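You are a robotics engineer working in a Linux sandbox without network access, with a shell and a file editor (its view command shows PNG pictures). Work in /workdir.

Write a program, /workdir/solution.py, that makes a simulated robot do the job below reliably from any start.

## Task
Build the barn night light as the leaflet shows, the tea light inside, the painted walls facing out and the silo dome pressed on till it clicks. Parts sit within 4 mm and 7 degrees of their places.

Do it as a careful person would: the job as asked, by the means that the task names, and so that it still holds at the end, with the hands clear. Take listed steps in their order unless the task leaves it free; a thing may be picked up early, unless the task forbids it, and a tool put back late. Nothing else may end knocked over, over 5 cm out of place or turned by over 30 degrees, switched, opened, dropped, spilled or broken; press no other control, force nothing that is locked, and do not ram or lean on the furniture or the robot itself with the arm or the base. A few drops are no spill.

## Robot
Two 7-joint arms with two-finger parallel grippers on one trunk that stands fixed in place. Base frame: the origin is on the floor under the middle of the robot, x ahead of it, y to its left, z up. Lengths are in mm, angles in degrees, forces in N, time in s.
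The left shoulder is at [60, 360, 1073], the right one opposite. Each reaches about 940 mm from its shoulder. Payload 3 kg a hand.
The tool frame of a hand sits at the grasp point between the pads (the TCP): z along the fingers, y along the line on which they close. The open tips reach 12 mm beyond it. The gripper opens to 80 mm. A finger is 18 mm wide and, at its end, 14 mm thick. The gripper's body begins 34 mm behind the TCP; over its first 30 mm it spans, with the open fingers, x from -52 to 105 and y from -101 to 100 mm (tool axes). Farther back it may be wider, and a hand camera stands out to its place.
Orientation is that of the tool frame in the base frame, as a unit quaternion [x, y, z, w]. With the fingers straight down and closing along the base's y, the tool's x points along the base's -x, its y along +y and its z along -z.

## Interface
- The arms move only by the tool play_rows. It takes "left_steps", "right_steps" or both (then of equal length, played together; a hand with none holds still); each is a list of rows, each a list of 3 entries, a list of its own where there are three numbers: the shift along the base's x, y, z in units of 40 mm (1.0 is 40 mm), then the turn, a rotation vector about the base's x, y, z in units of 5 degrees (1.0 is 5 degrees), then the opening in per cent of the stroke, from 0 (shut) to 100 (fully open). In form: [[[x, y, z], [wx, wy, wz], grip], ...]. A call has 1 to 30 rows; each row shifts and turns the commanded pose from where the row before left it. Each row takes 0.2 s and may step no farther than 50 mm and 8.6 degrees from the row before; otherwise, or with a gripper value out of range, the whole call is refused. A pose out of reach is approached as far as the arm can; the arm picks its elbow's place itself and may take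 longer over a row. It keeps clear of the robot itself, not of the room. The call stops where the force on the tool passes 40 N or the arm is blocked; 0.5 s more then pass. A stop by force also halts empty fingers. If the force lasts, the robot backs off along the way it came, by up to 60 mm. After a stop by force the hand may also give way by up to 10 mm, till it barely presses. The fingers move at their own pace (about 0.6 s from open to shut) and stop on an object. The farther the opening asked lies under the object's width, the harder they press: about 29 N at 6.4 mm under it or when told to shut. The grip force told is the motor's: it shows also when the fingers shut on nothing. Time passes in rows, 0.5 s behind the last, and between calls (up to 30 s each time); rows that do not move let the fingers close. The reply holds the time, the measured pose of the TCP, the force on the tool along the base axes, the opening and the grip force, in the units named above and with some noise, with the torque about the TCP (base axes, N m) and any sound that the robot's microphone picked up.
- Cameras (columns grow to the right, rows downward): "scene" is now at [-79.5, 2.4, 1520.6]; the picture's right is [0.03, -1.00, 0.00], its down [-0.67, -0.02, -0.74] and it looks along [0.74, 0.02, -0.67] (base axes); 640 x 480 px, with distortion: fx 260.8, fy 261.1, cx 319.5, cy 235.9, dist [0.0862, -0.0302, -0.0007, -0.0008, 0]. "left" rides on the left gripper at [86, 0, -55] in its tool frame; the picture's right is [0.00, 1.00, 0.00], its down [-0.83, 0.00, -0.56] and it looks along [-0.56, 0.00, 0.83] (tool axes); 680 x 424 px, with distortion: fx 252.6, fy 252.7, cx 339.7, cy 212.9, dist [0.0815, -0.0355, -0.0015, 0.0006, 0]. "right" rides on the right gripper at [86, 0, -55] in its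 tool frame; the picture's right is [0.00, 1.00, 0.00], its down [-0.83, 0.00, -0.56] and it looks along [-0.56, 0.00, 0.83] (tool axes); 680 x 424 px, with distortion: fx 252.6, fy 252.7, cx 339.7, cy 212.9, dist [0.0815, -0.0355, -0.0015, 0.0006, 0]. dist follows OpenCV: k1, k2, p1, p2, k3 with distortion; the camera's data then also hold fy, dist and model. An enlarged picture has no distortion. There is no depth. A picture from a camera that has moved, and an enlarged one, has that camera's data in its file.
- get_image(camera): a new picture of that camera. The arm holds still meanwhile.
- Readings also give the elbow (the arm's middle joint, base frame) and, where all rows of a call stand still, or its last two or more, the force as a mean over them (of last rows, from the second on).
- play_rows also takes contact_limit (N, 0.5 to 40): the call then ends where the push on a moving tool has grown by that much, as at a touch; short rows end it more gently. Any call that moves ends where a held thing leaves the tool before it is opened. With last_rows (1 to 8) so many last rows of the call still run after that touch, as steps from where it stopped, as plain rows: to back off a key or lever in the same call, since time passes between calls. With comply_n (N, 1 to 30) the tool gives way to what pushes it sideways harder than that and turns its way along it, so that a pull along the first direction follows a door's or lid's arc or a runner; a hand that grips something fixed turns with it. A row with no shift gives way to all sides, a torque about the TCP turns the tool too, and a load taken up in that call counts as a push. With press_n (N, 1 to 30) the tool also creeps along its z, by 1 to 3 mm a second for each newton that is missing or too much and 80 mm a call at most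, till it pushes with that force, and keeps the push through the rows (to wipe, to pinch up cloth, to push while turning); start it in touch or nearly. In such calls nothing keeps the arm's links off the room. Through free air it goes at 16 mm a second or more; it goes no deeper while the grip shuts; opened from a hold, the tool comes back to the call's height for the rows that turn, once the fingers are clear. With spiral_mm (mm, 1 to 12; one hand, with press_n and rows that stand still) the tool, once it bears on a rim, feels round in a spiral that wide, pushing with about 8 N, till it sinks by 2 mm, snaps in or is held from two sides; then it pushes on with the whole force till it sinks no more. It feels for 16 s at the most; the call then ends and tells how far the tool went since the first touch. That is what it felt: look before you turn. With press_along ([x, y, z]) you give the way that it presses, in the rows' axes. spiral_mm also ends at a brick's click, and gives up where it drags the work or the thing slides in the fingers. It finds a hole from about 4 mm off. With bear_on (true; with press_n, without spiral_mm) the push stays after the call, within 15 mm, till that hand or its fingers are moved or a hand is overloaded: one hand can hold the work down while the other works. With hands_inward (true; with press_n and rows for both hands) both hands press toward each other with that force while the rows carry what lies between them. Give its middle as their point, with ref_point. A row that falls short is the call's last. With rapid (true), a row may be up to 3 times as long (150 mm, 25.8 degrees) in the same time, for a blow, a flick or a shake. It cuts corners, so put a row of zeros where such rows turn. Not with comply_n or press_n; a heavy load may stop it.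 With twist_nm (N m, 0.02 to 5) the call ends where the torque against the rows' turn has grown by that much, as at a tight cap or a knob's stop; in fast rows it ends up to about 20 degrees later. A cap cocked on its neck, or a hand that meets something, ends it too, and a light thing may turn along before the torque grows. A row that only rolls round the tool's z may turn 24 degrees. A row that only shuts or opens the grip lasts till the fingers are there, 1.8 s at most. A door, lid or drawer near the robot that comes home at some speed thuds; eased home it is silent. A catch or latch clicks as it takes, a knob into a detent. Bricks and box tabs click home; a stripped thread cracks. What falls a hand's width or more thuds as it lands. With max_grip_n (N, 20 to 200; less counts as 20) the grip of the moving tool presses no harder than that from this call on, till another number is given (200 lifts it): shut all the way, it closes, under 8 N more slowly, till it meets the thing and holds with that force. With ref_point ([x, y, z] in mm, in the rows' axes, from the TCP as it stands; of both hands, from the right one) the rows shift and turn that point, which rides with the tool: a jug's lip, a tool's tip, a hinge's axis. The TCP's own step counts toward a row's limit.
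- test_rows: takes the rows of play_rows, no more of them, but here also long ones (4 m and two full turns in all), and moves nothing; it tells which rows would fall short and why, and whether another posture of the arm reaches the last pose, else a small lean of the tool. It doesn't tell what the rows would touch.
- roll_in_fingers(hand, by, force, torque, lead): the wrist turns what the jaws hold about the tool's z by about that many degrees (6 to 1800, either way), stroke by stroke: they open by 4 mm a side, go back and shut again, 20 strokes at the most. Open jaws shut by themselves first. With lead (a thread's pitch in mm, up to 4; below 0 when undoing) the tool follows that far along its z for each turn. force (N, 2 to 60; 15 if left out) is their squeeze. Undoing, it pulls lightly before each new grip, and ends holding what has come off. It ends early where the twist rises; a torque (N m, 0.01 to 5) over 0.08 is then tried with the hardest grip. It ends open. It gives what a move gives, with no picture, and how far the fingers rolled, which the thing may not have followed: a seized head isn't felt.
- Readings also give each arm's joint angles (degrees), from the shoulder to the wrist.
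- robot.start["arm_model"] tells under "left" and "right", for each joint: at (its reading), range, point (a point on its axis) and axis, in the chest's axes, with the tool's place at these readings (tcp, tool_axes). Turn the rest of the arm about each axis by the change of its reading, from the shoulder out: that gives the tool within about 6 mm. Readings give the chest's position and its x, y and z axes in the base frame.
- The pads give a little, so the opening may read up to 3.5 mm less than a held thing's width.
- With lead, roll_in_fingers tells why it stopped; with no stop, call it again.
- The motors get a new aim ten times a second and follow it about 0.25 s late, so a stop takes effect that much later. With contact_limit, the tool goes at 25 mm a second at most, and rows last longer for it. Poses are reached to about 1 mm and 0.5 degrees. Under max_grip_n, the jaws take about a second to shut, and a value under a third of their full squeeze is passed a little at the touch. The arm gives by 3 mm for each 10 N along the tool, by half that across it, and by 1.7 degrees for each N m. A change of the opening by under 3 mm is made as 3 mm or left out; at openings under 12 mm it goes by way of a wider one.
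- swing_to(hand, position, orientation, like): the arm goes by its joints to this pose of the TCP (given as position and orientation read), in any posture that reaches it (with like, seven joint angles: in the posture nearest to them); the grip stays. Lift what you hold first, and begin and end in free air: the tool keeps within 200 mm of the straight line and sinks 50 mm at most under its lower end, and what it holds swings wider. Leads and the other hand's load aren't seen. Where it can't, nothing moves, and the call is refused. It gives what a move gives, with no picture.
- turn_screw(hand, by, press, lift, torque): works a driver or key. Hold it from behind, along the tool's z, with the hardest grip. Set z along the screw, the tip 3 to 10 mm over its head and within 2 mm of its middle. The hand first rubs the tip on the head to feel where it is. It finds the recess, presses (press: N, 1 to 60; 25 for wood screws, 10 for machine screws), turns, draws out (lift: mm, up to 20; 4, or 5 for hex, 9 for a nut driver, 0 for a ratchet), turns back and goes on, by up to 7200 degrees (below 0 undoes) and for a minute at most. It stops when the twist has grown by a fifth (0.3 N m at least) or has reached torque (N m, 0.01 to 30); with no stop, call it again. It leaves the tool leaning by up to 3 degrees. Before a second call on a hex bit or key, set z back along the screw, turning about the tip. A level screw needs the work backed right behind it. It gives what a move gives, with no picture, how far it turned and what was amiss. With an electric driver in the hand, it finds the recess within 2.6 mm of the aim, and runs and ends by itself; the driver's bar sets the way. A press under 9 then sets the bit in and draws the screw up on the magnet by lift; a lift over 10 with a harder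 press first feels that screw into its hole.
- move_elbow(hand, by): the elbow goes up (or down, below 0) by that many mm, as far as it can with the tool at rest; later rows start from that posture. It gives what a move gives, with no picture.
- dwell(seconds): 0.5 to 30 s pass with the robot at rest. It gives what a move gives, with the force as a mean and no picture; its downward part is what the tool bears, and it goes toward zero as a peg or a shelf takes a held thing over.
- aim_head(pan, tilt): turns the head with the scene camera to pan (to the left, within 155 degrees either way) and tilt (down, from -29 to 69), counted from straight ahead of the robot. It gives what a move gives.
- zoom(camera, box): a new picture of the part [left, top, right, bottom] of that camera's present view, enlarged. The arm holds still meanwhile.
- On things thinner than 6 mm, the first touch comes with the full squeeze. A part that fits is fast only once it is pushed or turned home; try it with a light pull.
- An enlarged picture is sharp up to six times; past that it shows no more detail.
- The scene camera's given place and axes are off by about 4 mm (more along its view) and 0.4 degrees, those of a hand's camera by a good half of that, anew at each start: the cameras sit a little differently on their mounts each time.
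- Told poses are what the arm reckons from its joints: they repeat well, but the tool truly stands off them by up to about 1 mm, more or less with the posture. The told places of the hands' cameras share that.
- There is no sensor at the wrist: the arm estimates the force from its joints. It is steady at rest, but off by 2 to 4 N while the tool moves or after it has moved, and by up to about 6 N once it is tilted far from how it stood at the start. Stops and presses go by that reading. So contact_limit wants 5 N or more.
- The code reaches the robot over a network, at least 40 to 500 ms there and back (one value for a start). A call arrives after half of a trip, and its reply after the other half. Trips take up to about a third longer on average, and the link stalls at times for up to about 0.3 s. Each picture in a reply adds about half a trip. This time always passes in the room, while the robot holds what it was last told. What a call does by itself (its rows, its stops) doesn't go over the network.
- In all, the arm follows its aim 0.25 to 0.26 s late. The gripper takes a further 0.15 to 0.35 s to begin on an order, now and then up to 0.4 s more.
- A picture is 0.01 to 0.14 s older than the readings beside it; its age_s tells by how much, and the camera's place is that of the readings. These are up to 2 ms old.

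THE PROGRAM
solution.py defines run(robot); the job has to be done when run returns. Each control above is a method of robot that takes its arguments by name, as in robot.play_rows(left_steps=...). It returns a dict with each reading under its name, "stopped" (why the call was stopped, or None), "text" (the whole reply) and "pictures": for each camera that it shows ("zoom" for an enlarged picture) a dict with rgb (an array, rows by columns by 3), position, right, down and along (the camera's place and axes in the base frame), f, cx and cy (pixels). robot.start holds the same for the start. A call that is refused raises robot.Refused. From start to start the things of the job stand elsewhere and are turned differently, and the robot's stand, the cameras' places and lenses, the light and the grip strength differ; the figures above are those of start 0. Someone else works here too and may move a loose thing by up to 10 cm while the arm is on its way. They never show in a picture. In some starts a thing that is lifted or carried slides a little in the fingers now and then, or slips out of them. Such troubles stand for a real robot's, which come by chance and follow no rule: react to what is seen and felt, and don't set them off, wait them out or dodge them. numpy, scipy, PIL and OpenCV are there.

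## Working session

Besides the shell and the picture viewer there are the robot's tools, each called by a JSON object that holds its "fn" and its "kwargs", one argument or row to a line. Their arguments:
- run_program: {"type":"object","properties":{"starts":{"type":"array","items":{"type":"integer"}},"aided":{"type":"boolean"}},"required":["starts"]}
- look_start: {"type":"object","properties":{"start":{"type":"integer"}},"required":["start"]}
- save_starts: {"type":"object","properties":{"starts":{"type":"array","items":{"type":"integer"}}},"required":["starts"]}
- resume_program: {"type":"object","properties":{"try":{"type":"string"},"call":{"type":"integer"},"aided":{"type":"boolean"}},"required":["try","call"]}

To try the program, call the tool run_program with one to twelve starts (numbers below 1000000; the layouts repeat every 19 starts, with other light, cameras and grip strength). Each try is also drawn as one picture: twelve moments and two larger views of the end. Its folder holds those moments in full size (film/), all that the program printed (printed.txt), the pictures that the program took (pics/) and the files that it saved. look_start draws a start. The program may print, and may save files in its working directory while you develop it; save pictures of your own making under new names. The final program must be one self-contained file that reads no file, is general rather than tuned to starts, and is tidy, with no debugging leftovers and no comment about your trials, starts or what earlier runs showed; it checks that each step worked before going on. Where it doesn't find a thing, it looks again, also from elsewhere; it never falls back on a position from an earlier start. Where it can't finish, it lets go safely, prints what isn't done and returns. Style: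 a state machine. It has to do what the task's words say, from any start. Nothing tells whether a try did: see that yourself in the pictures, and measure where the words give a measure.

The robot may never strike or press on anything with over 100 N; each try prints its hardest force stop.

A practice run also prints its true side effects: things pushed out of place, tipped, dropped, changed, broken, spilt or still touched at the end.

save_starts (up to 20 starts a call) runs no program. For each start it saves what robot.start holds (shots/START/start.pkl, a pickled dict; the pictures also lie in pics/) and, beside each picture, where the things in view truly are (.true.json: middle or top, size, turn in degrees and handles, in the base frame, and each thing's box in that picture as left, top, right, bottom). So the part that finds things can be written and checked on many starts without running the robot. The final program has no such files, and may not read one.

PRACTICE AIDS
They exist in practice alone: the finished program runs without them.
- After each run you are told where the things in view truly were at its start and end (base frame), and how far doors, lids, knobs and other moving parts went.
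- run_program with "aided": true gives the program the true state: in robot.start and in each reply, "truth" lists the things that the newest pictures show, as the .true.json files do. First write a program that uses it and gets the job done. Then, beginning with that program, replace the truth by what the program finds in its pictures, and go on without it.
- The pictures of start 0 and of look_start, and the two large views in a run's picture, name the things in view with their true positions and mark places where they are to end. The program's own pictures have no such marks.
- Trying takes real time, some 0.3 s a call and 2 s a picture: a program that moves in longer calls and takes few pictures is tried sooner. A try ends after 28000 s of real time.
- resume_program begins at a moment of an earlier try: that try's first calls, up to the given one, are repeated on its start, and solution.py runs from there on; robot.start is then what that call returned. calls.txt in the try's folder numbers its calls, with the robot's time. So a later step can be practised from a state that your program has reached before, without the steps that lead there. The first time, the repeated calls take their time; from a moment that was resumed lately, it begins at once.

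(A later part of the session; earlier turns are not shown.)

{"fn": "run_program", "kwargs": {
  "starts": [90,91,92,93,94,95,96,97,98,99,100,101],
  "aided": true
}}

```text
start 90: the program ran to its end; ended at 1129 s after 532 calls; force stops 0; side effects: none; picture: runs/031_start90/film.png
truly, at the start (base frame, mm): barn base board middle [814.0, 88.0, 801.0], turned -78.0 degrees; barn gable middle [883.0, 491.0, 802.0], turned -82.0 degrees; barn gable middle [900.0, 365.0, 802.0], turned -82.0 degrees; barn side wall middle [813.0, 482.0, 780.0], turned -82.0 degrees; barn side wall middle [831.0, 355.0, 780.0], turned -82.0 degrees; plywood pine middle [739.0, 508.0, 791.0], turned -82.0 degrees; plywood pine middle [766.0, 310.0, 791.0], turned -82.0 degrees; plywood sunflower middle [748.0, 441.0, 782.0], turned -82.0 degrees; plywood sunflower middle [757.0, 377.0, 782.0], turned -82.0 degrees; picket fence middle [677.0, 482.0, 772.0], turned -82.0 degrees; picket fence middle [699.0, 319.0, 772.0], turned -82.0 degrees; battery tea light middle [629.0, 28.0, 757.0], turned -72.0 degrees; barn roof middle [882.0, -186.0, 777.0], turned -90.0 degrees; cupola middle [611.0, 105.0, 754.0], turned -90.0 degrees; heart finial middle [688.0, 400.0, 768.0], turned -82.0 degrees; silo ring middle [668.0, -111.0, 755.0], turned -99.0 degrees
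truly, at the end (base frame, mm): barn base board middle [683.0, 113.0, 801.0], turned -93.0 degrees; barn gable middle [751.0, 145.0, 806.0], turned 87.0 degrees; barn gable middle [663.0, 149.0, 806.0], turned -93.0 degrees; barn side wall middle [709.0, 191.0, 784.0], turned 177.0 degrees; barn side wall middle [705.0, 103.0, 784.0], turned -3.0 degrees; plywood pine middle [748.0, 238.0, 795.0], turned -93.0 degrees; plywood pine middle [734.0, -24.0, 795.0], turned -93.0 degrees; plywood sunflower middle [678.0, 239.0, 786.0], turned -93.0 degrees; plywood sunflower middle [662.0, -14.0, 786.0], turned -93.0 degrees; picket fence middle [613.0, 42.0, 776.0], turned -93.0 degrees; picket fence middle [623.0, 231.0, 776.0], turned -93.0 degrees; battery tea light middle [708.0, 147.0, 775.0], turned 0.0 degrees; barn roof middle [707.0, 147.0, 848.0], turned -93.0 degrees; cupola middle [708.0, 147.0, 890.0], turned -94.0 degrees; heart finial middle [708.0, 147.0, 914.0], turned -94.0 degrees; silo ring middle [711.0, 33.0, 837.0], turned -73.0 degrees
[532] All parts are on.

start 91: the program ran to its end; ended at 1069 s after 519 calls; force stops 0; side effects: none; picture: runs/031_start91/film.png
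truly, at the start (base frame, mm): barn base board middle [762.0, 26.0, 801.0], turned -83.0 degrees; barn gable middle [960.0, 407.0, 802.0], turned -117.0 degrees; barn gable middle [902.0, 293.0, 802.0], turned -117.0 degrees; barn side wall middle [898.0, 438.0, 780.0], turned -117.0 degrees; barn side wall middle [840.0, 324.0, 780.0], turned -117.0 degrees; plywood pine middle [852.0, 502.0, 791.0], turned -117.0 degrees; plywood pine middle [761.0, 324.0, 791.0], turned -117.0 degrees; plywood sunflower middle [821.0, 442.0, 782.0], turned -117.0 degrees; plywood sunflower middle [792.0, 384.0, 782.0], turned -117.0 degrees; picket fence middle [786.0, 516.0, 772.0], turned -117.0 degrees; picket fence middle [711.0, 369.0, 772.0], turned -117.0 degrees; battery tea light middle [602.0, -57.0, 757.0], turned -79.0 degrees; barn roof middle [941.0, -237.0, 777.0], turned -101.0 degrees; cupola middle [600.0, 148.0, 754.0], turned -86.0 degrees; heart finial middle [749.0, 442.0, 768.0], turned -117.0 degrees; silo ring middle [596.0, -150.0, 755.0], turned -120.0 degrees
truly, at the end (base frame, mm): barn base board middle [670.0, 82.0, 801.0], turned -95.0 degrees; barn gable middle [738.0, 111.0, 806.0], turned 85.0 degrees; barn gable middle [651.0, 119.0, 806.0], turned -95.0 degrees; barn side wall middle [699.0, 159.0, 784.0], turned 175.0 degrees; barn side wall middle [691.0, 71.0, 784.0], turned -5.0 degrees; plywood pine middle [738.0, 204.0, 795.0], turned -95.0 degrees; plywood pine middle [716.0, -57.0, 795.0], turned -95.0 degrees; plywood sunflower middle [669.0, 208.0, 786.0], turned -95.0 degrees; plywood sunflower middle [645.0, -45.0, 786.0], turned -95.0 degrees; picket fence middle [598.0, 13.0, 776.0], turned -95.0 degrees; picket fence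 middle [614.0, 202.0, 776.0], turned -95.0 degrees; battery tea light middle [695.0, 114.0, 775.0], turned -69.0 degrees; barn roof middle [695.0, 115.0, 848.0], turned -95.0 degrees; cupola middle [695.0, 115.0, 890.0], turned -95.0 degrees; heart finial middle [695.0, 116.0, 914.0], turned -95.0 degrees; silo ring middle [695.0, 1.0, 837.0], turned -109.0 degrees
[264] Trouble: the lower white ring has moved
[519] All parts are on.

start 92: the program ran to its end; ended at 1148 s after 540 calls; force stops 0; side effects: none; picture: runs/031_start92/film.png
truly, at the start (base frame, mm): barn base board middle [823.0, 10.0, 801.0], turned -92.0 degrees; barn gable middle [828.0, 443.0, 802.0], turned -77.0 degrees; barn gable middle [856.0, 318.0, 802.0], turned -77.0 degrees; barn side wall middle [759.0, 428.0, 780.0], turned -77.0 degrees; barn side wall middle [787.0, 303.0, 780.0], turned -77.0 degrees; plywood pine middle [683.0, 447.0, 791.0], turned -77.0 degrees; plywood pine middle [727.0, 252.0, 791.0], turned -77.0 degrees; plywood sunflower middle [698.0, 381.0, 782.0], turned -77.0 degrees; plywood sunflower middle [712.0, 319.0, 782.0], turned -77.0 degrees; picket fence middle [624.0, 416.0, 772.0], turned -77.0 degrees; picket fence middle [659.0, 256.0, 772.0], turned -77.0 degrees; battery tea light middle [674.0, -5.0, 757.0], turned -96.0 degrees; barn roof middle [868.0, -262.0, 777.0], turned -70.0 degrees; cupola middle [609.0, 69.0, 754.0], turned -93.0 degrees; heart finial middle [641.0, 336.0, 768.0], turned -77.0 degrees; silo ring middle [631.0, -78.0, 755.0], turned -69.0 degrees
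truly, at the end (base frame, mm): barn base board middle [640.0, 52.0, 801.0], turned -91.0 degrees; barn gable middle [706.0, 86.0, 806.0], turned 89.0 degrees; barn gable middle [618.0, 87.0, 806.0], turned -91.0 degrees; barn side wall middle [663.0, 130.0, 784.0], turned 179.0 degrees; barn side wall middle [662.0, 42.0, 784.0], turned -1.0 degrees; plywood pine middle [699.0, 179.0, 795.0], turned -90.0 degrees; plywood pine middle [697.0, -83.0, 795.0], turned -91.0 degrees; plywood sunflower middle [629.0, 177.0, 786.0], turned -91.0 degrees; plywood sunflower middle [624.0, -76.0, 786.0], turned -90.0 degrees; picket fence middle [573.0, -23.0, 776.0], turned -91.0 degrees; picket fence middle [575.0, 167.0, 776.0], turned -91.0 degrees; battery tea light middle [663.0, 86.0, 775.0], turned -143.0 degrees; barn roof middle [662.0, 86.0, 848.0], turned -91.0 degrees; cupola middle [662.0, 87.0, 890.0], turned -91.0 degrees; heart finial middle [662.0, 87.0, 914.0], turned -91.0 degrees; silo ring middle [671.0, -27.0, 777.0], turned -40.0 degrees
[383] Trouble: the dome is not where it was
[540] All parts are on.

start 93: the program ran to its end; ended at 1452 s after 598 calls; force stops 0; side effects: none; picture: runs/031_start93/film.png
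truly, at the start (base frame, mm): barn base board middle [811.0, 93.0, 801.0], turned -98.0 degrees; barn gable middle [822.0, 546.0, 802.0], turned -74.0 degrees; barn gable middle [857.0, 423.0, 802.0], turned -74.0 degrees; barn side wall middle [754.0, 527.0, 780.0], turned -74.0 degrees; barn side wall middle [790.0, 404.0, 780.0], turned -74.0 degrees; plywood pine middle [677.0, 542.0, 791.0], turned -74.0 degrees; plywood pine middle [733.0, 350.0, 791.0], turned -74.0 degrees; plywood sunflower middle [696.0, 477.0, 782.0], turned -74.0 degrees; plywood sunflower middle [714.0, 415.0, 782.0], turned -74.0 degrees; picket fence middle [620.0, 507.0, 772.0], turned -74.0 degrees; picket fence middle [665.0, 349.0, 772.0], turned -74.0 degrees; battery tea light middle [628.0, 50.0, 757.0], turned -64.0 degrees; barn roof middle [914.0, -172.0, 777.0], turned -109.0 degrees; cupola middle [645.0, 114.0, 754.0], turned -75.0 degrees; heart finial middle [643.0, 428.0, 768.0], turned -74.0 degrees; silo ring middle [603.0, -62.0, 755.0], turned -88.0 degrees
truly, at the end (base frame, mm): barn base board middle [718.0, 119.0, 801.0], turned -107.0 degrees; barn gable middle [792.0, 133.0, 806.0], turned 73.0 degrees; barn gable middle [707.0, 159.0, 806.0], turned -107.0 degrees; barn side wall middle [762.0, 188.0, 784.0], turned 163.0 degrees; barn side wall middle [737.0, 104.0, 784.0], turned -17.0 degrees; plywood pine middle [810.0, 224.0, 795.0], turned -107.0 degrees; plywood pine middle [735.0, -26.0, 795.0], turned -107.0 degrees; plywood sunflower middle [742.0, 242.0, 786.0], turned -107.0 degrees; plywood sunflower middle [668.0, 0.0, 786.0], turned -107.0 degrees; picket fence middle [633.0, 65.0, 776.0], turned -107.0 degrees; picket fence middle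 [688.0, 248.0, 776.0], turned -107.0 degrees; battery tea light middle [750.0, 145.0, 775.0], turned 24.0 degrees; barn roof middle [749.0, 146.0, 848.0], turned -107.0 degrees; cupola middle [749.0, 145.0, 890.0], turned -107.0 degrees; heart finial middle [750.0, 145.0, 914.0], turned -107.0 degrees; silo ring middle [726.0, 34.0, 777.0], turned -73.0 degrees
[104] Trouble: the cupola faces another way
[263] Trouble: the cupola is not where it was
[479] Trouble: stopped in row 5 (left hand): the held thing left the tool; the commanded pose is now the measured one
[598] All parts are on.

start 94: the program ran to its end; ended at 1530 s after 609 calls; force stops 0; side effects: none; picture: runs/031_start94/film.png
truly, at the start (base frame, mm): barn base board middle [819.0, 17.0, 801.0], turned -94.0 degrees; barn gable middle [839.0, 437.0, 802.0], turned -90.0 degrees; barn gable middle [838.0, 309.0, 802.0], turned -90.0 degrees; barn side wall middle [769.0, 437.0, 780.0], turned -90.0 degrees; barn side wall middle [768.0, 309.0, 780.0], turned -90.0 degrees; plywood pine middle [699.0, 474.0, 791.0], turned -90.0 degrees; plywood pine middle [698.0, 274.0, 791.0], turned -90.0 degrees; plywood sunflower middle [698.0, 406.0, 782.0], turned -90.0 degrees; plywood sunflower middle [698.0, 342.0, 782.0], turned -90.0 degrees; picket fence middle [634.0, 456.0, 772.0], turned -90.0 degrees; picket fence middle [633.0, 292.0, 772.0], turned -90.0 degrees; battery tea light middle [620.0, 33.0, 757.0], turned -99.0 degrees; barn roof middle [862.0, -254.0, 777.0], turned -82.0 degrees; cupola middle [671.0, 117.0, 754.0], turned -114.0 degrees; heart finial middle [633.0, 374.0, 768.0], turned -90.0 degrees; silo ring middle [635.0, -194.0, 755.0],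 turned -88.0 degrees
truly, at the end (base frame, mm): barn base board middle [665.0, 88.0, 801.0], turned -90.0 degrees; barn gable middle [731.0, 123.0, 806.0], turned 90.0 degrees; barn gable middle [643.0, 123.0, 806.0], turned -91.0 degrees; barn side wall middle [687.0, 167.0, 784.0], turned 180.0 degrees; barn side wall middle [687.0, 79.0, 784.0], turned 0.0 degrees; plywood pine middle [724.0, 216.0, 795.0], turned -90.0 degrees; plywood pine middle [723.0, -46.0, 795.0], turned -90.0 degrees; plywood sunflower middle [653.0, 213.0, 786.0], turned -90.0 degrees; plywood sunflower middle [651.0, -40.0, 786.0], turned -90.0 degrees; picket fence middle [599.0, 13.0, 776.0], turned -90.0 degrees; picket fence middle [600.0, 203.0, 776.0], turned -90.0 degrees; battery tea light middle [687.0, 123.0, 775.0], turned 38.0 degrees; barn roof middle [688.0, 123.0, 848.0], turned -90.0 degrees; cupola middle [688.0, 123.0, 890.0], turned -90.0 degrees; heart finial middle [688.0, 122.0, 914.0], turned -90.0 degrees; silo ring middle [698.0, 10.0, 777.0], turned -58.0 degrees
[70] Trouble: the cupola faces another way
[118] Trouble: stopped in row 7 (left hand): the held thing left the tool; the commanded pose is now the measured one
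[609] All parts are on.

start 95: the program ran to its end; ended at 1225 s after 512 calls; force stops 0; side effects: none; picture: runs/031_start95/film.png
truly, at the start (base frame, mm): barn base board middle [803.0, 5.0, 801.0], turned -101.0 degrees; barn gable middle [842.0, 392.0, 802.0], turned -98.0 degrees; barn gable middle [824.0, 265.0, 802.0], turned -98.0 degrees; barn side wall middle [772.0, 401.0, 780.0], turned -98.0 degrees; barn side wall middle [755.0, 275.0, 780.0], turned -98.0 degrees; plywood pine middle [708.0, 447.0, 791.0], turned -98.0 degrees; plywood pine middle [681.0, 248.0, 791.0], turned -98.0 degrees; plywood sunflower middle [699.0, 379.0, 782.0], turned -98.0 degrees; plywood sunflower middle [690.0, 316.0, 782.0], turned -98.0 degrees; picket fence middle [641.0, 437.0, 772.0], turned -98.0 degrees; picket fence middle [619.0, 275.0, 772.0], turned -98.0 degrees; battery tea light middle [650.0, 13.0, 757.0], turned -92.0 degrees; barn roof middle [928.0, -264.0, 777.0], turned -87.0 degrees; cupola middle [629.0, 112.0, 754.0], turned -85.0 degrees; heart finial middle [630.0, 356.0, 768.0], turned -98.0 degrees; silo ring middle [646.0, -196.0, 755.0], turned -85.0 degrees
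truly, at the end (base frame, mm): barn base board middle [663.0, 64.0, 801.0], turned -98.0 degrees; barn gable middle [734.0, 90.0, 806.0], turned 82.0 degrees; barn gable middle [646.0, 102.0, 806.0], turned -98.0 degrees; barn side wall middle [696.0, 139.0, 784.0], turned 172.0 degrees; barn side wall middle [684.0, 52.0, 784.0], turned -8.0 degrees; plywood pine middle [738.0, 183.0, 795.0], turned -98.0 degrees; plywood pine middle [703.0, -77.0, 795.0], turned -98.0 degrees; plywood sunflower middle [668.0, 189.0, 786.0], turned -97.0 degrees; plywood sunflower middle [633.0, -61.0, 786.0], turned -98.0 degrees; picket fence middle [588.0, -2.0, 776.0], turned -98.0 degrees; picket fence middle [613.0, 187.0, 776.0], turned -98.0 degrees; battery tea light middle [690.0, 95.0, 775.0], turned -11.0 degrees; barn roof middle [690.0, 96.0, 848.0], turned -98.0 degrees; cupola middle [690.0, 96.0, 890.0], turned -98.0 degrees; heart finial middle [690.0, 96.0, 914.0], turned -98.0 degrees; silo ring middle [685.0, -17.0, 837.0], turned -63.0 degrees
[512] All parts are on.

start 96: the program ran to its end; ended at 1097 s after 530 calls; force stops 0; side effects: none; picture: runs/031_start96/film.png
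truly, at the start (base frame, mm): barn base board middle [776.0, -31.0, 801.0], turned -104.0 degrees; barn gable middle [838.0, 434.0, 802.0], turned -72.0 degrees; barn gable middle [878.0, 313.0, 802.0], turned -72.0 degrees; barn side wall middle [772.0, 412.0, 780.0], turned -72.0 degrees; barn side wall middle [812.0, 290.0, 780.0], turned -72.0 degrees; plywood pine middle [694.0, 424.0, 791.0], turned -72.0 degrees; plywood pine middle [757.0, 234.0, 791.0], turned -72.0 degrees; plywood sunflower middle [715.0, 359.0, 782.0], turned -72.0 degrees; plywood sunflower middle [735.0, 299.0, 782.0], turned -72.0 degrees; picket fence middle [638.0, 386.0, 772.0], turned -72.0 degrees; picket fence middle [690.0, 231.0, 772.0], turned -72.0 degrees; battery tea light middle [592.0, -27.0, 757.0], turned -120.0 degrees; barn roof middle [863.0, -307.0, 777.0], turned -82.0 degrees; cupola middle [620.0, 73.0, 754.0], turned -114.0 degrees; heart finial middle [664.0, 308.0, 768.0], turned -72.0 degrees; silo ring middle [617.0, -265.0, 755.0], turned -97.0 degrees
truly, at the end (base frame, mm): barn base board middle [638.0, 26.0, 801.0], turned -97.0 degrees; barn gable middle [707.0, 53.0, 806.0], turned 83.0 degrees; barn gable middle [620.0, 64.0, 806.0], turned -97.0 degrees; barn side wall middle [669.0, 102.0, 784.0], turned 173.0 degrees; barn side wall middle [659.0, 15.0, 784.0], turned -7.0 degrees; plywood pine middle [710.0, 147.0, 795.0], turned -96.0 degrees; plywood pine middle [680.0, -113.0, 795.0], turned -97.0 degrees; plywood sunflower middle [640.0, 152.0, 786.0], turned -97.0 degrees; plywood sunflower middle [610.0, -99.0, 786.0], turned -96.0 degrees; picket fence middle [564.0, -41.0, 776.0], turned -97.0 degrees; picket fence middle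 [585.0, 148.0, 776.0], turned -96.0 degrees; battery tea light middle [664.0, 58.0, 775.0], turned 143.0 degrees; barn roof middle [664.0, 58.0, 848.0], turned -97.0 degrees; cupola middle [665.0, 59.0, 890.0], turned -96.0 degrees; heart finial middle [665.0, 59.0, 914.0], turned -96.0 degrees; silo ring middle [661.0, -55.0, 837.0], turned -74.0 degrees
[29] Trouble: the tea light is not where it was
[112] Trouble: the cupola faces another way
[530] All parts are on.

start 97: the program ran to its end; ended at 1294 s after 492 calls; force stops 0; side effects: none; picture: runs/031_start97/film.png
truly, at the start (base frame, mm): barn base board middle [764.0, -34.0, 801.0], turned -89.0 degrees; barn gable middle [816.0, 376.0, 802.0], turned -96.0 degrees; barn gable middle [803.0, 248.0, 802.0], turned -96.0 degrees; barn side wall middle [746.0, 382.0, 780.0], turned -96.0 degrees; barn side wall middle [734.0, 255.0, 780.0], turned -96.0 degrees; plywood pine middle [680.0, 425.0, 791.0], turned -96.0 degrees; plywood pine middle [661.0, 226.0, 791.0], turned -96.0 degrees; plywood sunflower middle [673.0, 357.0, 782.0], turned -96.0 degrees; plywood sunflower middle [667.0, 294.0, 782.0], turned -96.0 degrees; picket fence middle [614.0, 413.0, 772.0], turned -96.0 degrees; picket fence middle [598.0, 250.0, 772.0], turned -96.0 degrees; battery tea light middle [607.0, -44.0, 757.0], turned -66.0 degrees; barn roof middle [891.0, -310.0, 777.0], turned -77.0 degrees; cupola middle [632.0, 152.0, 754.0], turned -120.0 degrees; heart finial middle [606.0, 332.0, 768.0], turned -96.0 degrees; silo ring middle [603.0, -171.0, 755.0], turned -66.0 degrees
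truly, at the end (base frame, mm): barn base board middle [634.0, 36.0, 801.0], turned -92.0 degrees; barn gable middle [701.0, 69.0, 806.0], turned 88.0 degrees; barn gable middle [613.0, 72.0, 806.0], turned -92.0 degrees; barn side wall middle [659.0, 115.0, 784.0], turned 178.0 degrees; barn side wall middle [656.0, 27.0, 784.0], turned -2.0 degrees; plywood pine middle [676.0, 444.0, 791.0], turned -98.0 degrees; plywood pine middle [651.0, 246.0, 791.0], turned -97.0 degrees; plywood sunflower middle [667.0, 377.0, 782.0], turned -96.0 degrees; plywood sunflower middle [659.0, 314.0, 782.0], turned -97.0 degrees; picket fence middle [610.0, 435.0, 772.0], turned -97.0 degrees; picket fence middle [589.0, 272.0, 772.0], turned -97.0 degrees; battery tea light middle [658.0, 70.0, 775.0], turned -130.0 degrees; barn roof middle [658.0, 70.0, 848.0], turned -92.0 degrees; cupola middle [658.0, 70.0, 890.0], turned -92.0 degrees; heart finial middle [658.0, 69.0, 914.0], turned -92.0 degrees; silo ring middle [665.0, -42.0, 777.0], turned -17.0 degrees
[37] Trouble: stopped in row 3 (left hand): the held thing left the tool; the commanded pose is now the measured one
[237] Trouble: stopped in row 4 (left hand): the held thing left the tool; the commanded pose is now the measured one
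[356] Trouble: stopped in row 6 (left hand): the held thing left the tool; the commanded pose is now the measured one
[410] Trouble: stopped in row 30 (right hand): the held thing left the tool; the commanded pose is now the measured one
[427] Trouble: the lower white ring does not go home
[445] Trouble: the lower white ring does not go home
[463] Trouble: the lower white ring does not go home
[479] Trouble: there is no way to move the lower white ring
Traceback (most recent call last):
  File "solution.py", line 2229, in run
    try: _S['job'] = Job(_Rec(robot)); _S['job'].run()
                                       ~~~~~~~~~~~~~^^
  File "solution.py", line 1731, in run
    state = state()
  File "solution.py", line 2220, in g
    r = f(self)
  File "solution.py", line 1949, in check
    for viewpoint in bench.viewpoints(self.arm, part)[:4]:
                                      ^^^^^^^^
  File "solution.py", line 1743, in arm
    return self.plan.arm
           ^^^^^^^^^^^^^
AttributeError: 'NoneType' object has no attribute 'arm'

start 98: the program ran to its end; ended at 1124 s after 536 calls; force stops 0; side effects: none; picture: runs/031_start98/film.png
truly, at the start (base frame, mm): barn base board middle [775.0, 23.0, 801.0], turned -97.0 degrees; barn gable middle [859.0, 478.0, 802.0], turned -66.0 degrees; barn gable middle [911.0, 361.0, 802.0], turned -66.0 degrees; barn side wall middle [795.0, 450.0, 780.0], turned -66.0 degrees; barn side wall middle [847.0, 333.0, 780.0], turned -66.0 degrees; plywood pine middle [717.0, 454.0, 791.0], turned -66.0 degrees; plywood pine middle [798.0, 272.0, 791.0], turned -66.0 degrees; plywood sunflower middle [744.0, 392.0, 782.0], turned -66.0 degrees; plywood sunflower middle [770.0, 334.0, 782.0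], turned -66.0 degrees; picket fence middle [665.0, 412.0, 772.0], turned -66.0 degrees; picket fence middle [731.0, 262.0, 772.0], turned -66.0 degrees; battery tea light middle [624.0, -102.0, 757.0], turned -78.0 degrees; barn roof middle [845.0, -256.0, 777.0], turned -64.0 degrees; cupola middle [629.0, 34.0, 754.0], turned -81.0 degrees; heart finial middle [698.0, 337.0, 768.0], turned -66.0 degrees; silo ring middle [605.0, -207.0, 755.0], turned -53.0 degrees
truly, at the end (base frame, mm): barn base board middle [693.0, 45.0, 801.0], turned -114.0 degrees; barn gable middle [768.0, 51.0, 806.0], turned 66.0 degrees; barn gable middle [687.0, 86.0, 806.0], turned -114.0 degrees; barn side wall middle [745.0, 109.0, 784.0], turned 156.0 degrees; barn side wall middle [710.0, 28.0, 784.0], turned -24.0 degrees; plywood pine middle [798.0, 139.0, 795.0], turned -113.0 degrees; plywood pine middle [693.0, -101.0, 795.0], turned -114.0 degrees; plywood sunflower middle [732.0, 165.0, 786.0], turned -114.0 degrees; plywood sunflower middle [630.0, -67.0, 786.0], turned -114.0 degrees; picket fence middle [603.0, 3.0, 776.0], turned -113.0 degrees; picket fence middle [679.0, 177.0, 776.0], turned -113.0 degrees; battery tea light middle [727.0, 68.0, 775.0], turned -72.0 degrees; barn roof middle [728.0, 68.0, 848.0], turned -114.0 degrees; cupola middle [728.0, 67.0, 890.0], turned -114.0 degrees; heart finial middle [728.0, 67.0, 914.0], turned -114.0 degrees; silo ring middle [692.0, -39.0, 837.0], turned -48.0 degrees
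[88] Trouble: the cupola is not where it was
[536] All parts are on.

start 99: the program ran to its end; ended at 1568 s after 642 calls; force stops 0; side effects: none; picture: runs/031_start99/film.png
truly, at the start (base frame, mm): barn base board middle [823.0, 68.0, 801.0], turned -66.0 degrees; barn gable middle [908.0, 464.0, 802.0], turned -94.0 degrees; barn gable middle [899.0, 337.0, 802.0], turned -94.0 degrees; barn side wall middle [838.0, 469.0, 780.0], turned -94.0 degrees; barn side wall middle [830.0, 341.0, 780.0], turned -94.0 degrees; plywood pine middle [770.0, 509.0, 791.0], turned -94.0 degrees; plywood pine middle [757.0, 310.0, 791.0], turned -94.0 degrees; plywood sunflower middle [766.0, 442.0, 782.0], turned -94.0 degrees; plywood sunflower middle [762.0, 378.0, 782.0], turned -94.0 degrees; picket fence middle [704.0, 496.0, 772.0], turned -94.0 degrees; picket fence middle [694.0, 332.0, 772.0], turned -94.0 degrees; battery tea light middle [585.0, 25.0, 757.0], turned -89.0 degrees; barn roof middle [846.0, -227.0, 777.0], turned -82.0 degrees; cupola middle [610.0, 215.0, 754.0], turned -95.0 degrees; heart finial middle [699.0, 414.0, 768.0], turned -94.0 degrees; silo ring middle [630.0, -194.0, 755.0], turned -80.0 degrees
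truly, at the end (base frame, mm): barn base board middle [669.0, 116.0, 801.0], turned -83.0 degrees; barn gable middle [731.0, 159.0, 806.0], turned 97.0 degrees; barn gable middle [643.0, 148.0, 806.0], turned -83.0 degrees; barn side wall middle [682.0, 197.0, 784.0], turned -173.0 degrees; barn side wall middle [692.0, 109.0, 784.0], turned 7.0 degrees; plywood pine middle [711.0, 250.0, 795.0], turned -83.0 degrees; plywood pine middle [743.0, -10.0, 795.0], turned -83.0 degrees; plywood sunflower middle [642.0, 239.0, 786.0], turned -83.0 degrees; plywood sunflower middle [671.0, -13.0, 786.0], turned -83.0 degrees; picket fence middle [613.0, 33.0, 776.0], turned 97.0 degrees; picket fence middle [590.0, 222.0, 776.0], turned -83.0 degrees; battery tea light middle [687.0, 153.0, 775.0], turned -7.0 degrees; barn roof middle [688.0, 153.0, 848.0], turned -83.0 degrees; cupola middle [688.0, 153.0, 890.0], turned -83.0 degrees; heart finial middle [688.0, 153.0, 914.0], turned -83.0 degrees; silo ring middle [711.0, 42.0, 837.0], turned -27.0 degrees
[164] Trouble: stopped in row 4 (left hand): the held thing left the tool; the commanded pose is now the measured one
[210] Trouble: stopped in row 12 (left hand): the held thing left the tool; the commanded pose is now the measured one
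[584] Trouble: stopped in row 6 (left hand): the held thing left the tool; the commanded pose is now the measured one
[642] All parts are on.

start 100: the program ran to its end; ended at 1087 s after 515 calls; force stops 1, the hardest at 40 N; side effects: none; picture: runs/031_start100/film.png
truly, at the start (base frame, mm): barn base board middle [844.0, 82.0, 801.0], turned -106.0 degrees; barn gable middle [809.0, 471.0, 802.0], turned -88.0 degrees; barn gable middle [813.0, 343.0, 802.0], turned -88.0 degrees; barn side wall middle [739.0, 469.0, 780.0], turned -88.0 degrees; barn side wall middle [743.0, 341.0, 780.0], turned -88.0 degrees; plywood pine middle [668.0, 503.0, 791.0], turned -88.0 degrees; plywood pine middle [674.0, 303.0, 791.0], turned -88.0 degrees; plywood sunflower middle [670.0, 435.0, 782.0], turned -88.0 degrees; plywood sunflower middle [672.0, 371.0, 782.0], turned -88.0 degrees; picket fence middle [603.0, 483.0, 772.0], turned -88.0 degrees; picket fence middle [609.0, 319.0, 772.0], turned -88.0 degrees; battery tea light middle [621.0, -29.0, 757.0], turned -118.0 degrees; barn roof middle [896.0, -212.0, 777.0], turned -95.0 degrees; cupola middle [634.0, 151.0, 754.0], turned -102.0 degrees; heart finial middle [606.0, 401.0, 768.0], turned -88.0 degrees; silo ring middle [624.0, -146.0, 755.0], turned -108.0 degrees
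truly, at the end (base frame, mm): barn base board middle [715.0, 101.0, 801.0], turned -112.0 degrees; barn gable middle [789.0, 110.0, 806.0], turned 69.0 degrees; barn gable middle [707.0, 142.0, 806.0], turned -112.0 degrees; barn side wall middle [764.0, 166.0, 784.0], turned 158.0 degrees; barn side wall middle [732.0, 85.0, 784.0], turned -22.0 degrees; plywood pine middle [816.0, 199.0, 795.0], turned -112.0 degrees; plywood pine middle [720.0, -45.0, 795.0], turned -112.0 degrees; plywood sunflower middle [750.0, 222.0, 786.0], turned -111.0 degrees; plywood sunflower middle [655.0, -13.0, 786.0], turned -112.0 degrees; picket fence middle [626.0, 56.0, 776.0], turned -112.0 degrees; picket fence middle [696.0, 232.0, 776.0], turned -112.0 degrees; battery tea light middle [749.0, 125.0, 775.0], turned -34.0 degrees; barn roof middle [748.0, 126.0, 848.0], turned -111.0 degrees; cupola middle [748.0, 125.0, 890.0], turned -112.0 degrees; heart finial middle [748.0, 125.0, 914.0], turned -111.0 degrees; silo ring middle [716.0, 16.0, 777.0], turned -129.0 degrees
[515] All parts are on.

start 101: the program ran to its end; ended at 1302 s after 533 calls; force stops 0; side effects: none; picture: runs/031_start101/film.png
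truly, at the start (base frame, mm): barn base board middle [809.0, 30.0, 801.0], turned -82.0 degrees; barn gable middle [835.0, 426.0, 802.0], turned -89.0 degrees; barn gable middle [837.0, 298.0, 802.0], turned -89.0 degrees; barn side wall middle [765.0, 424.0, 780.0], turned -89.0 degrees; barn side wall middle [767.0, 296.0, 780.0], turned -89.0 degrees; plywood pine middle [694.0, 459.0, 791.0], turned -89.0 degrees; plywood pine middle [698.0, 259.0, 791.0], turned -89.0 degrees; plywood sunflower middle [695.0, 391.0, 782.0], turned -89.0 degrees; plywood sunflower middle [697.0, 327.0, 782.0], turned -89.0 degrees; picket fence middle [629.0, 439.0, 772.0], turned -89.0 degrees; picket fence middle [633.0, 275.0, 772.0], turned -89.0 degrees; battery tea light middle [645.0, -112.0, 757.0], turned -95.0 degrees; barn roof middle [865.0, -289.0, 777.0], turned -94.0 degrees; cupola middle [650.0, 107.0, 754.0], turned -69.0 degrees; heart finial middle [631.0, 357.0, 768.0], turned -89.0 degrees; silo ring middle [602.0, -189.0, 755.0], turned -123.0 degrees
truly, at the end (base frame, mm): barn base board middle [658.0, 71.0, 801.0], turned -91.0 degrees; barn gable middle [725.0, 105.0, 806.0], turned 89.0 degrees; barn gable middle [637.0, 106.0, 806.0], turned -91.0 degrees; barn side wall middle [681.0, 150.0, 784.0], turned 179.0 degrees; barn side wall middle [680.0, 62.0, 784.0], turned -1.0 degrees; plywood pine middle [718.0, 198.0, 795.0], turned -91.0 degrees; plywood pine middle [714.0, -64.0, 795.0], turned -91.0 degrees; plywood sunflower middle [648.0, 196.0, 786.0], turned -90.0 degrees; plywood sunflower middle [643.0, -57.0, 786.0], turned -90.0 degrees; picket fence middle [592.0, -3.0, 776.0], turned -91.0 degrees; picket fence middle [594.0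, 187.0, 776.0], turned -91.0 degrees; barn roof middle [681.0, 106.0, 848.0], turned -91.0 degrees; cupola middle [681.0, 105.0, 890.0], turned -91.0 degrees; heart finial middle [681.0, 105.0, 914.0], turned -91.0 degrees; silo ring middle [689.0, -8.0, 777.0], turned -124.0 degrees; silo ring middle [690.0, -7.0, 807.0], turned -47.0 degrees
[29] Trouble: the tea light is not where it was
[98] Trouble: the cupola faces another way
[337] Trouble: stopped in row 5 (right hand): the held thing left the tool; the commanded pose is now the measured one
[533] All parts are on.
```

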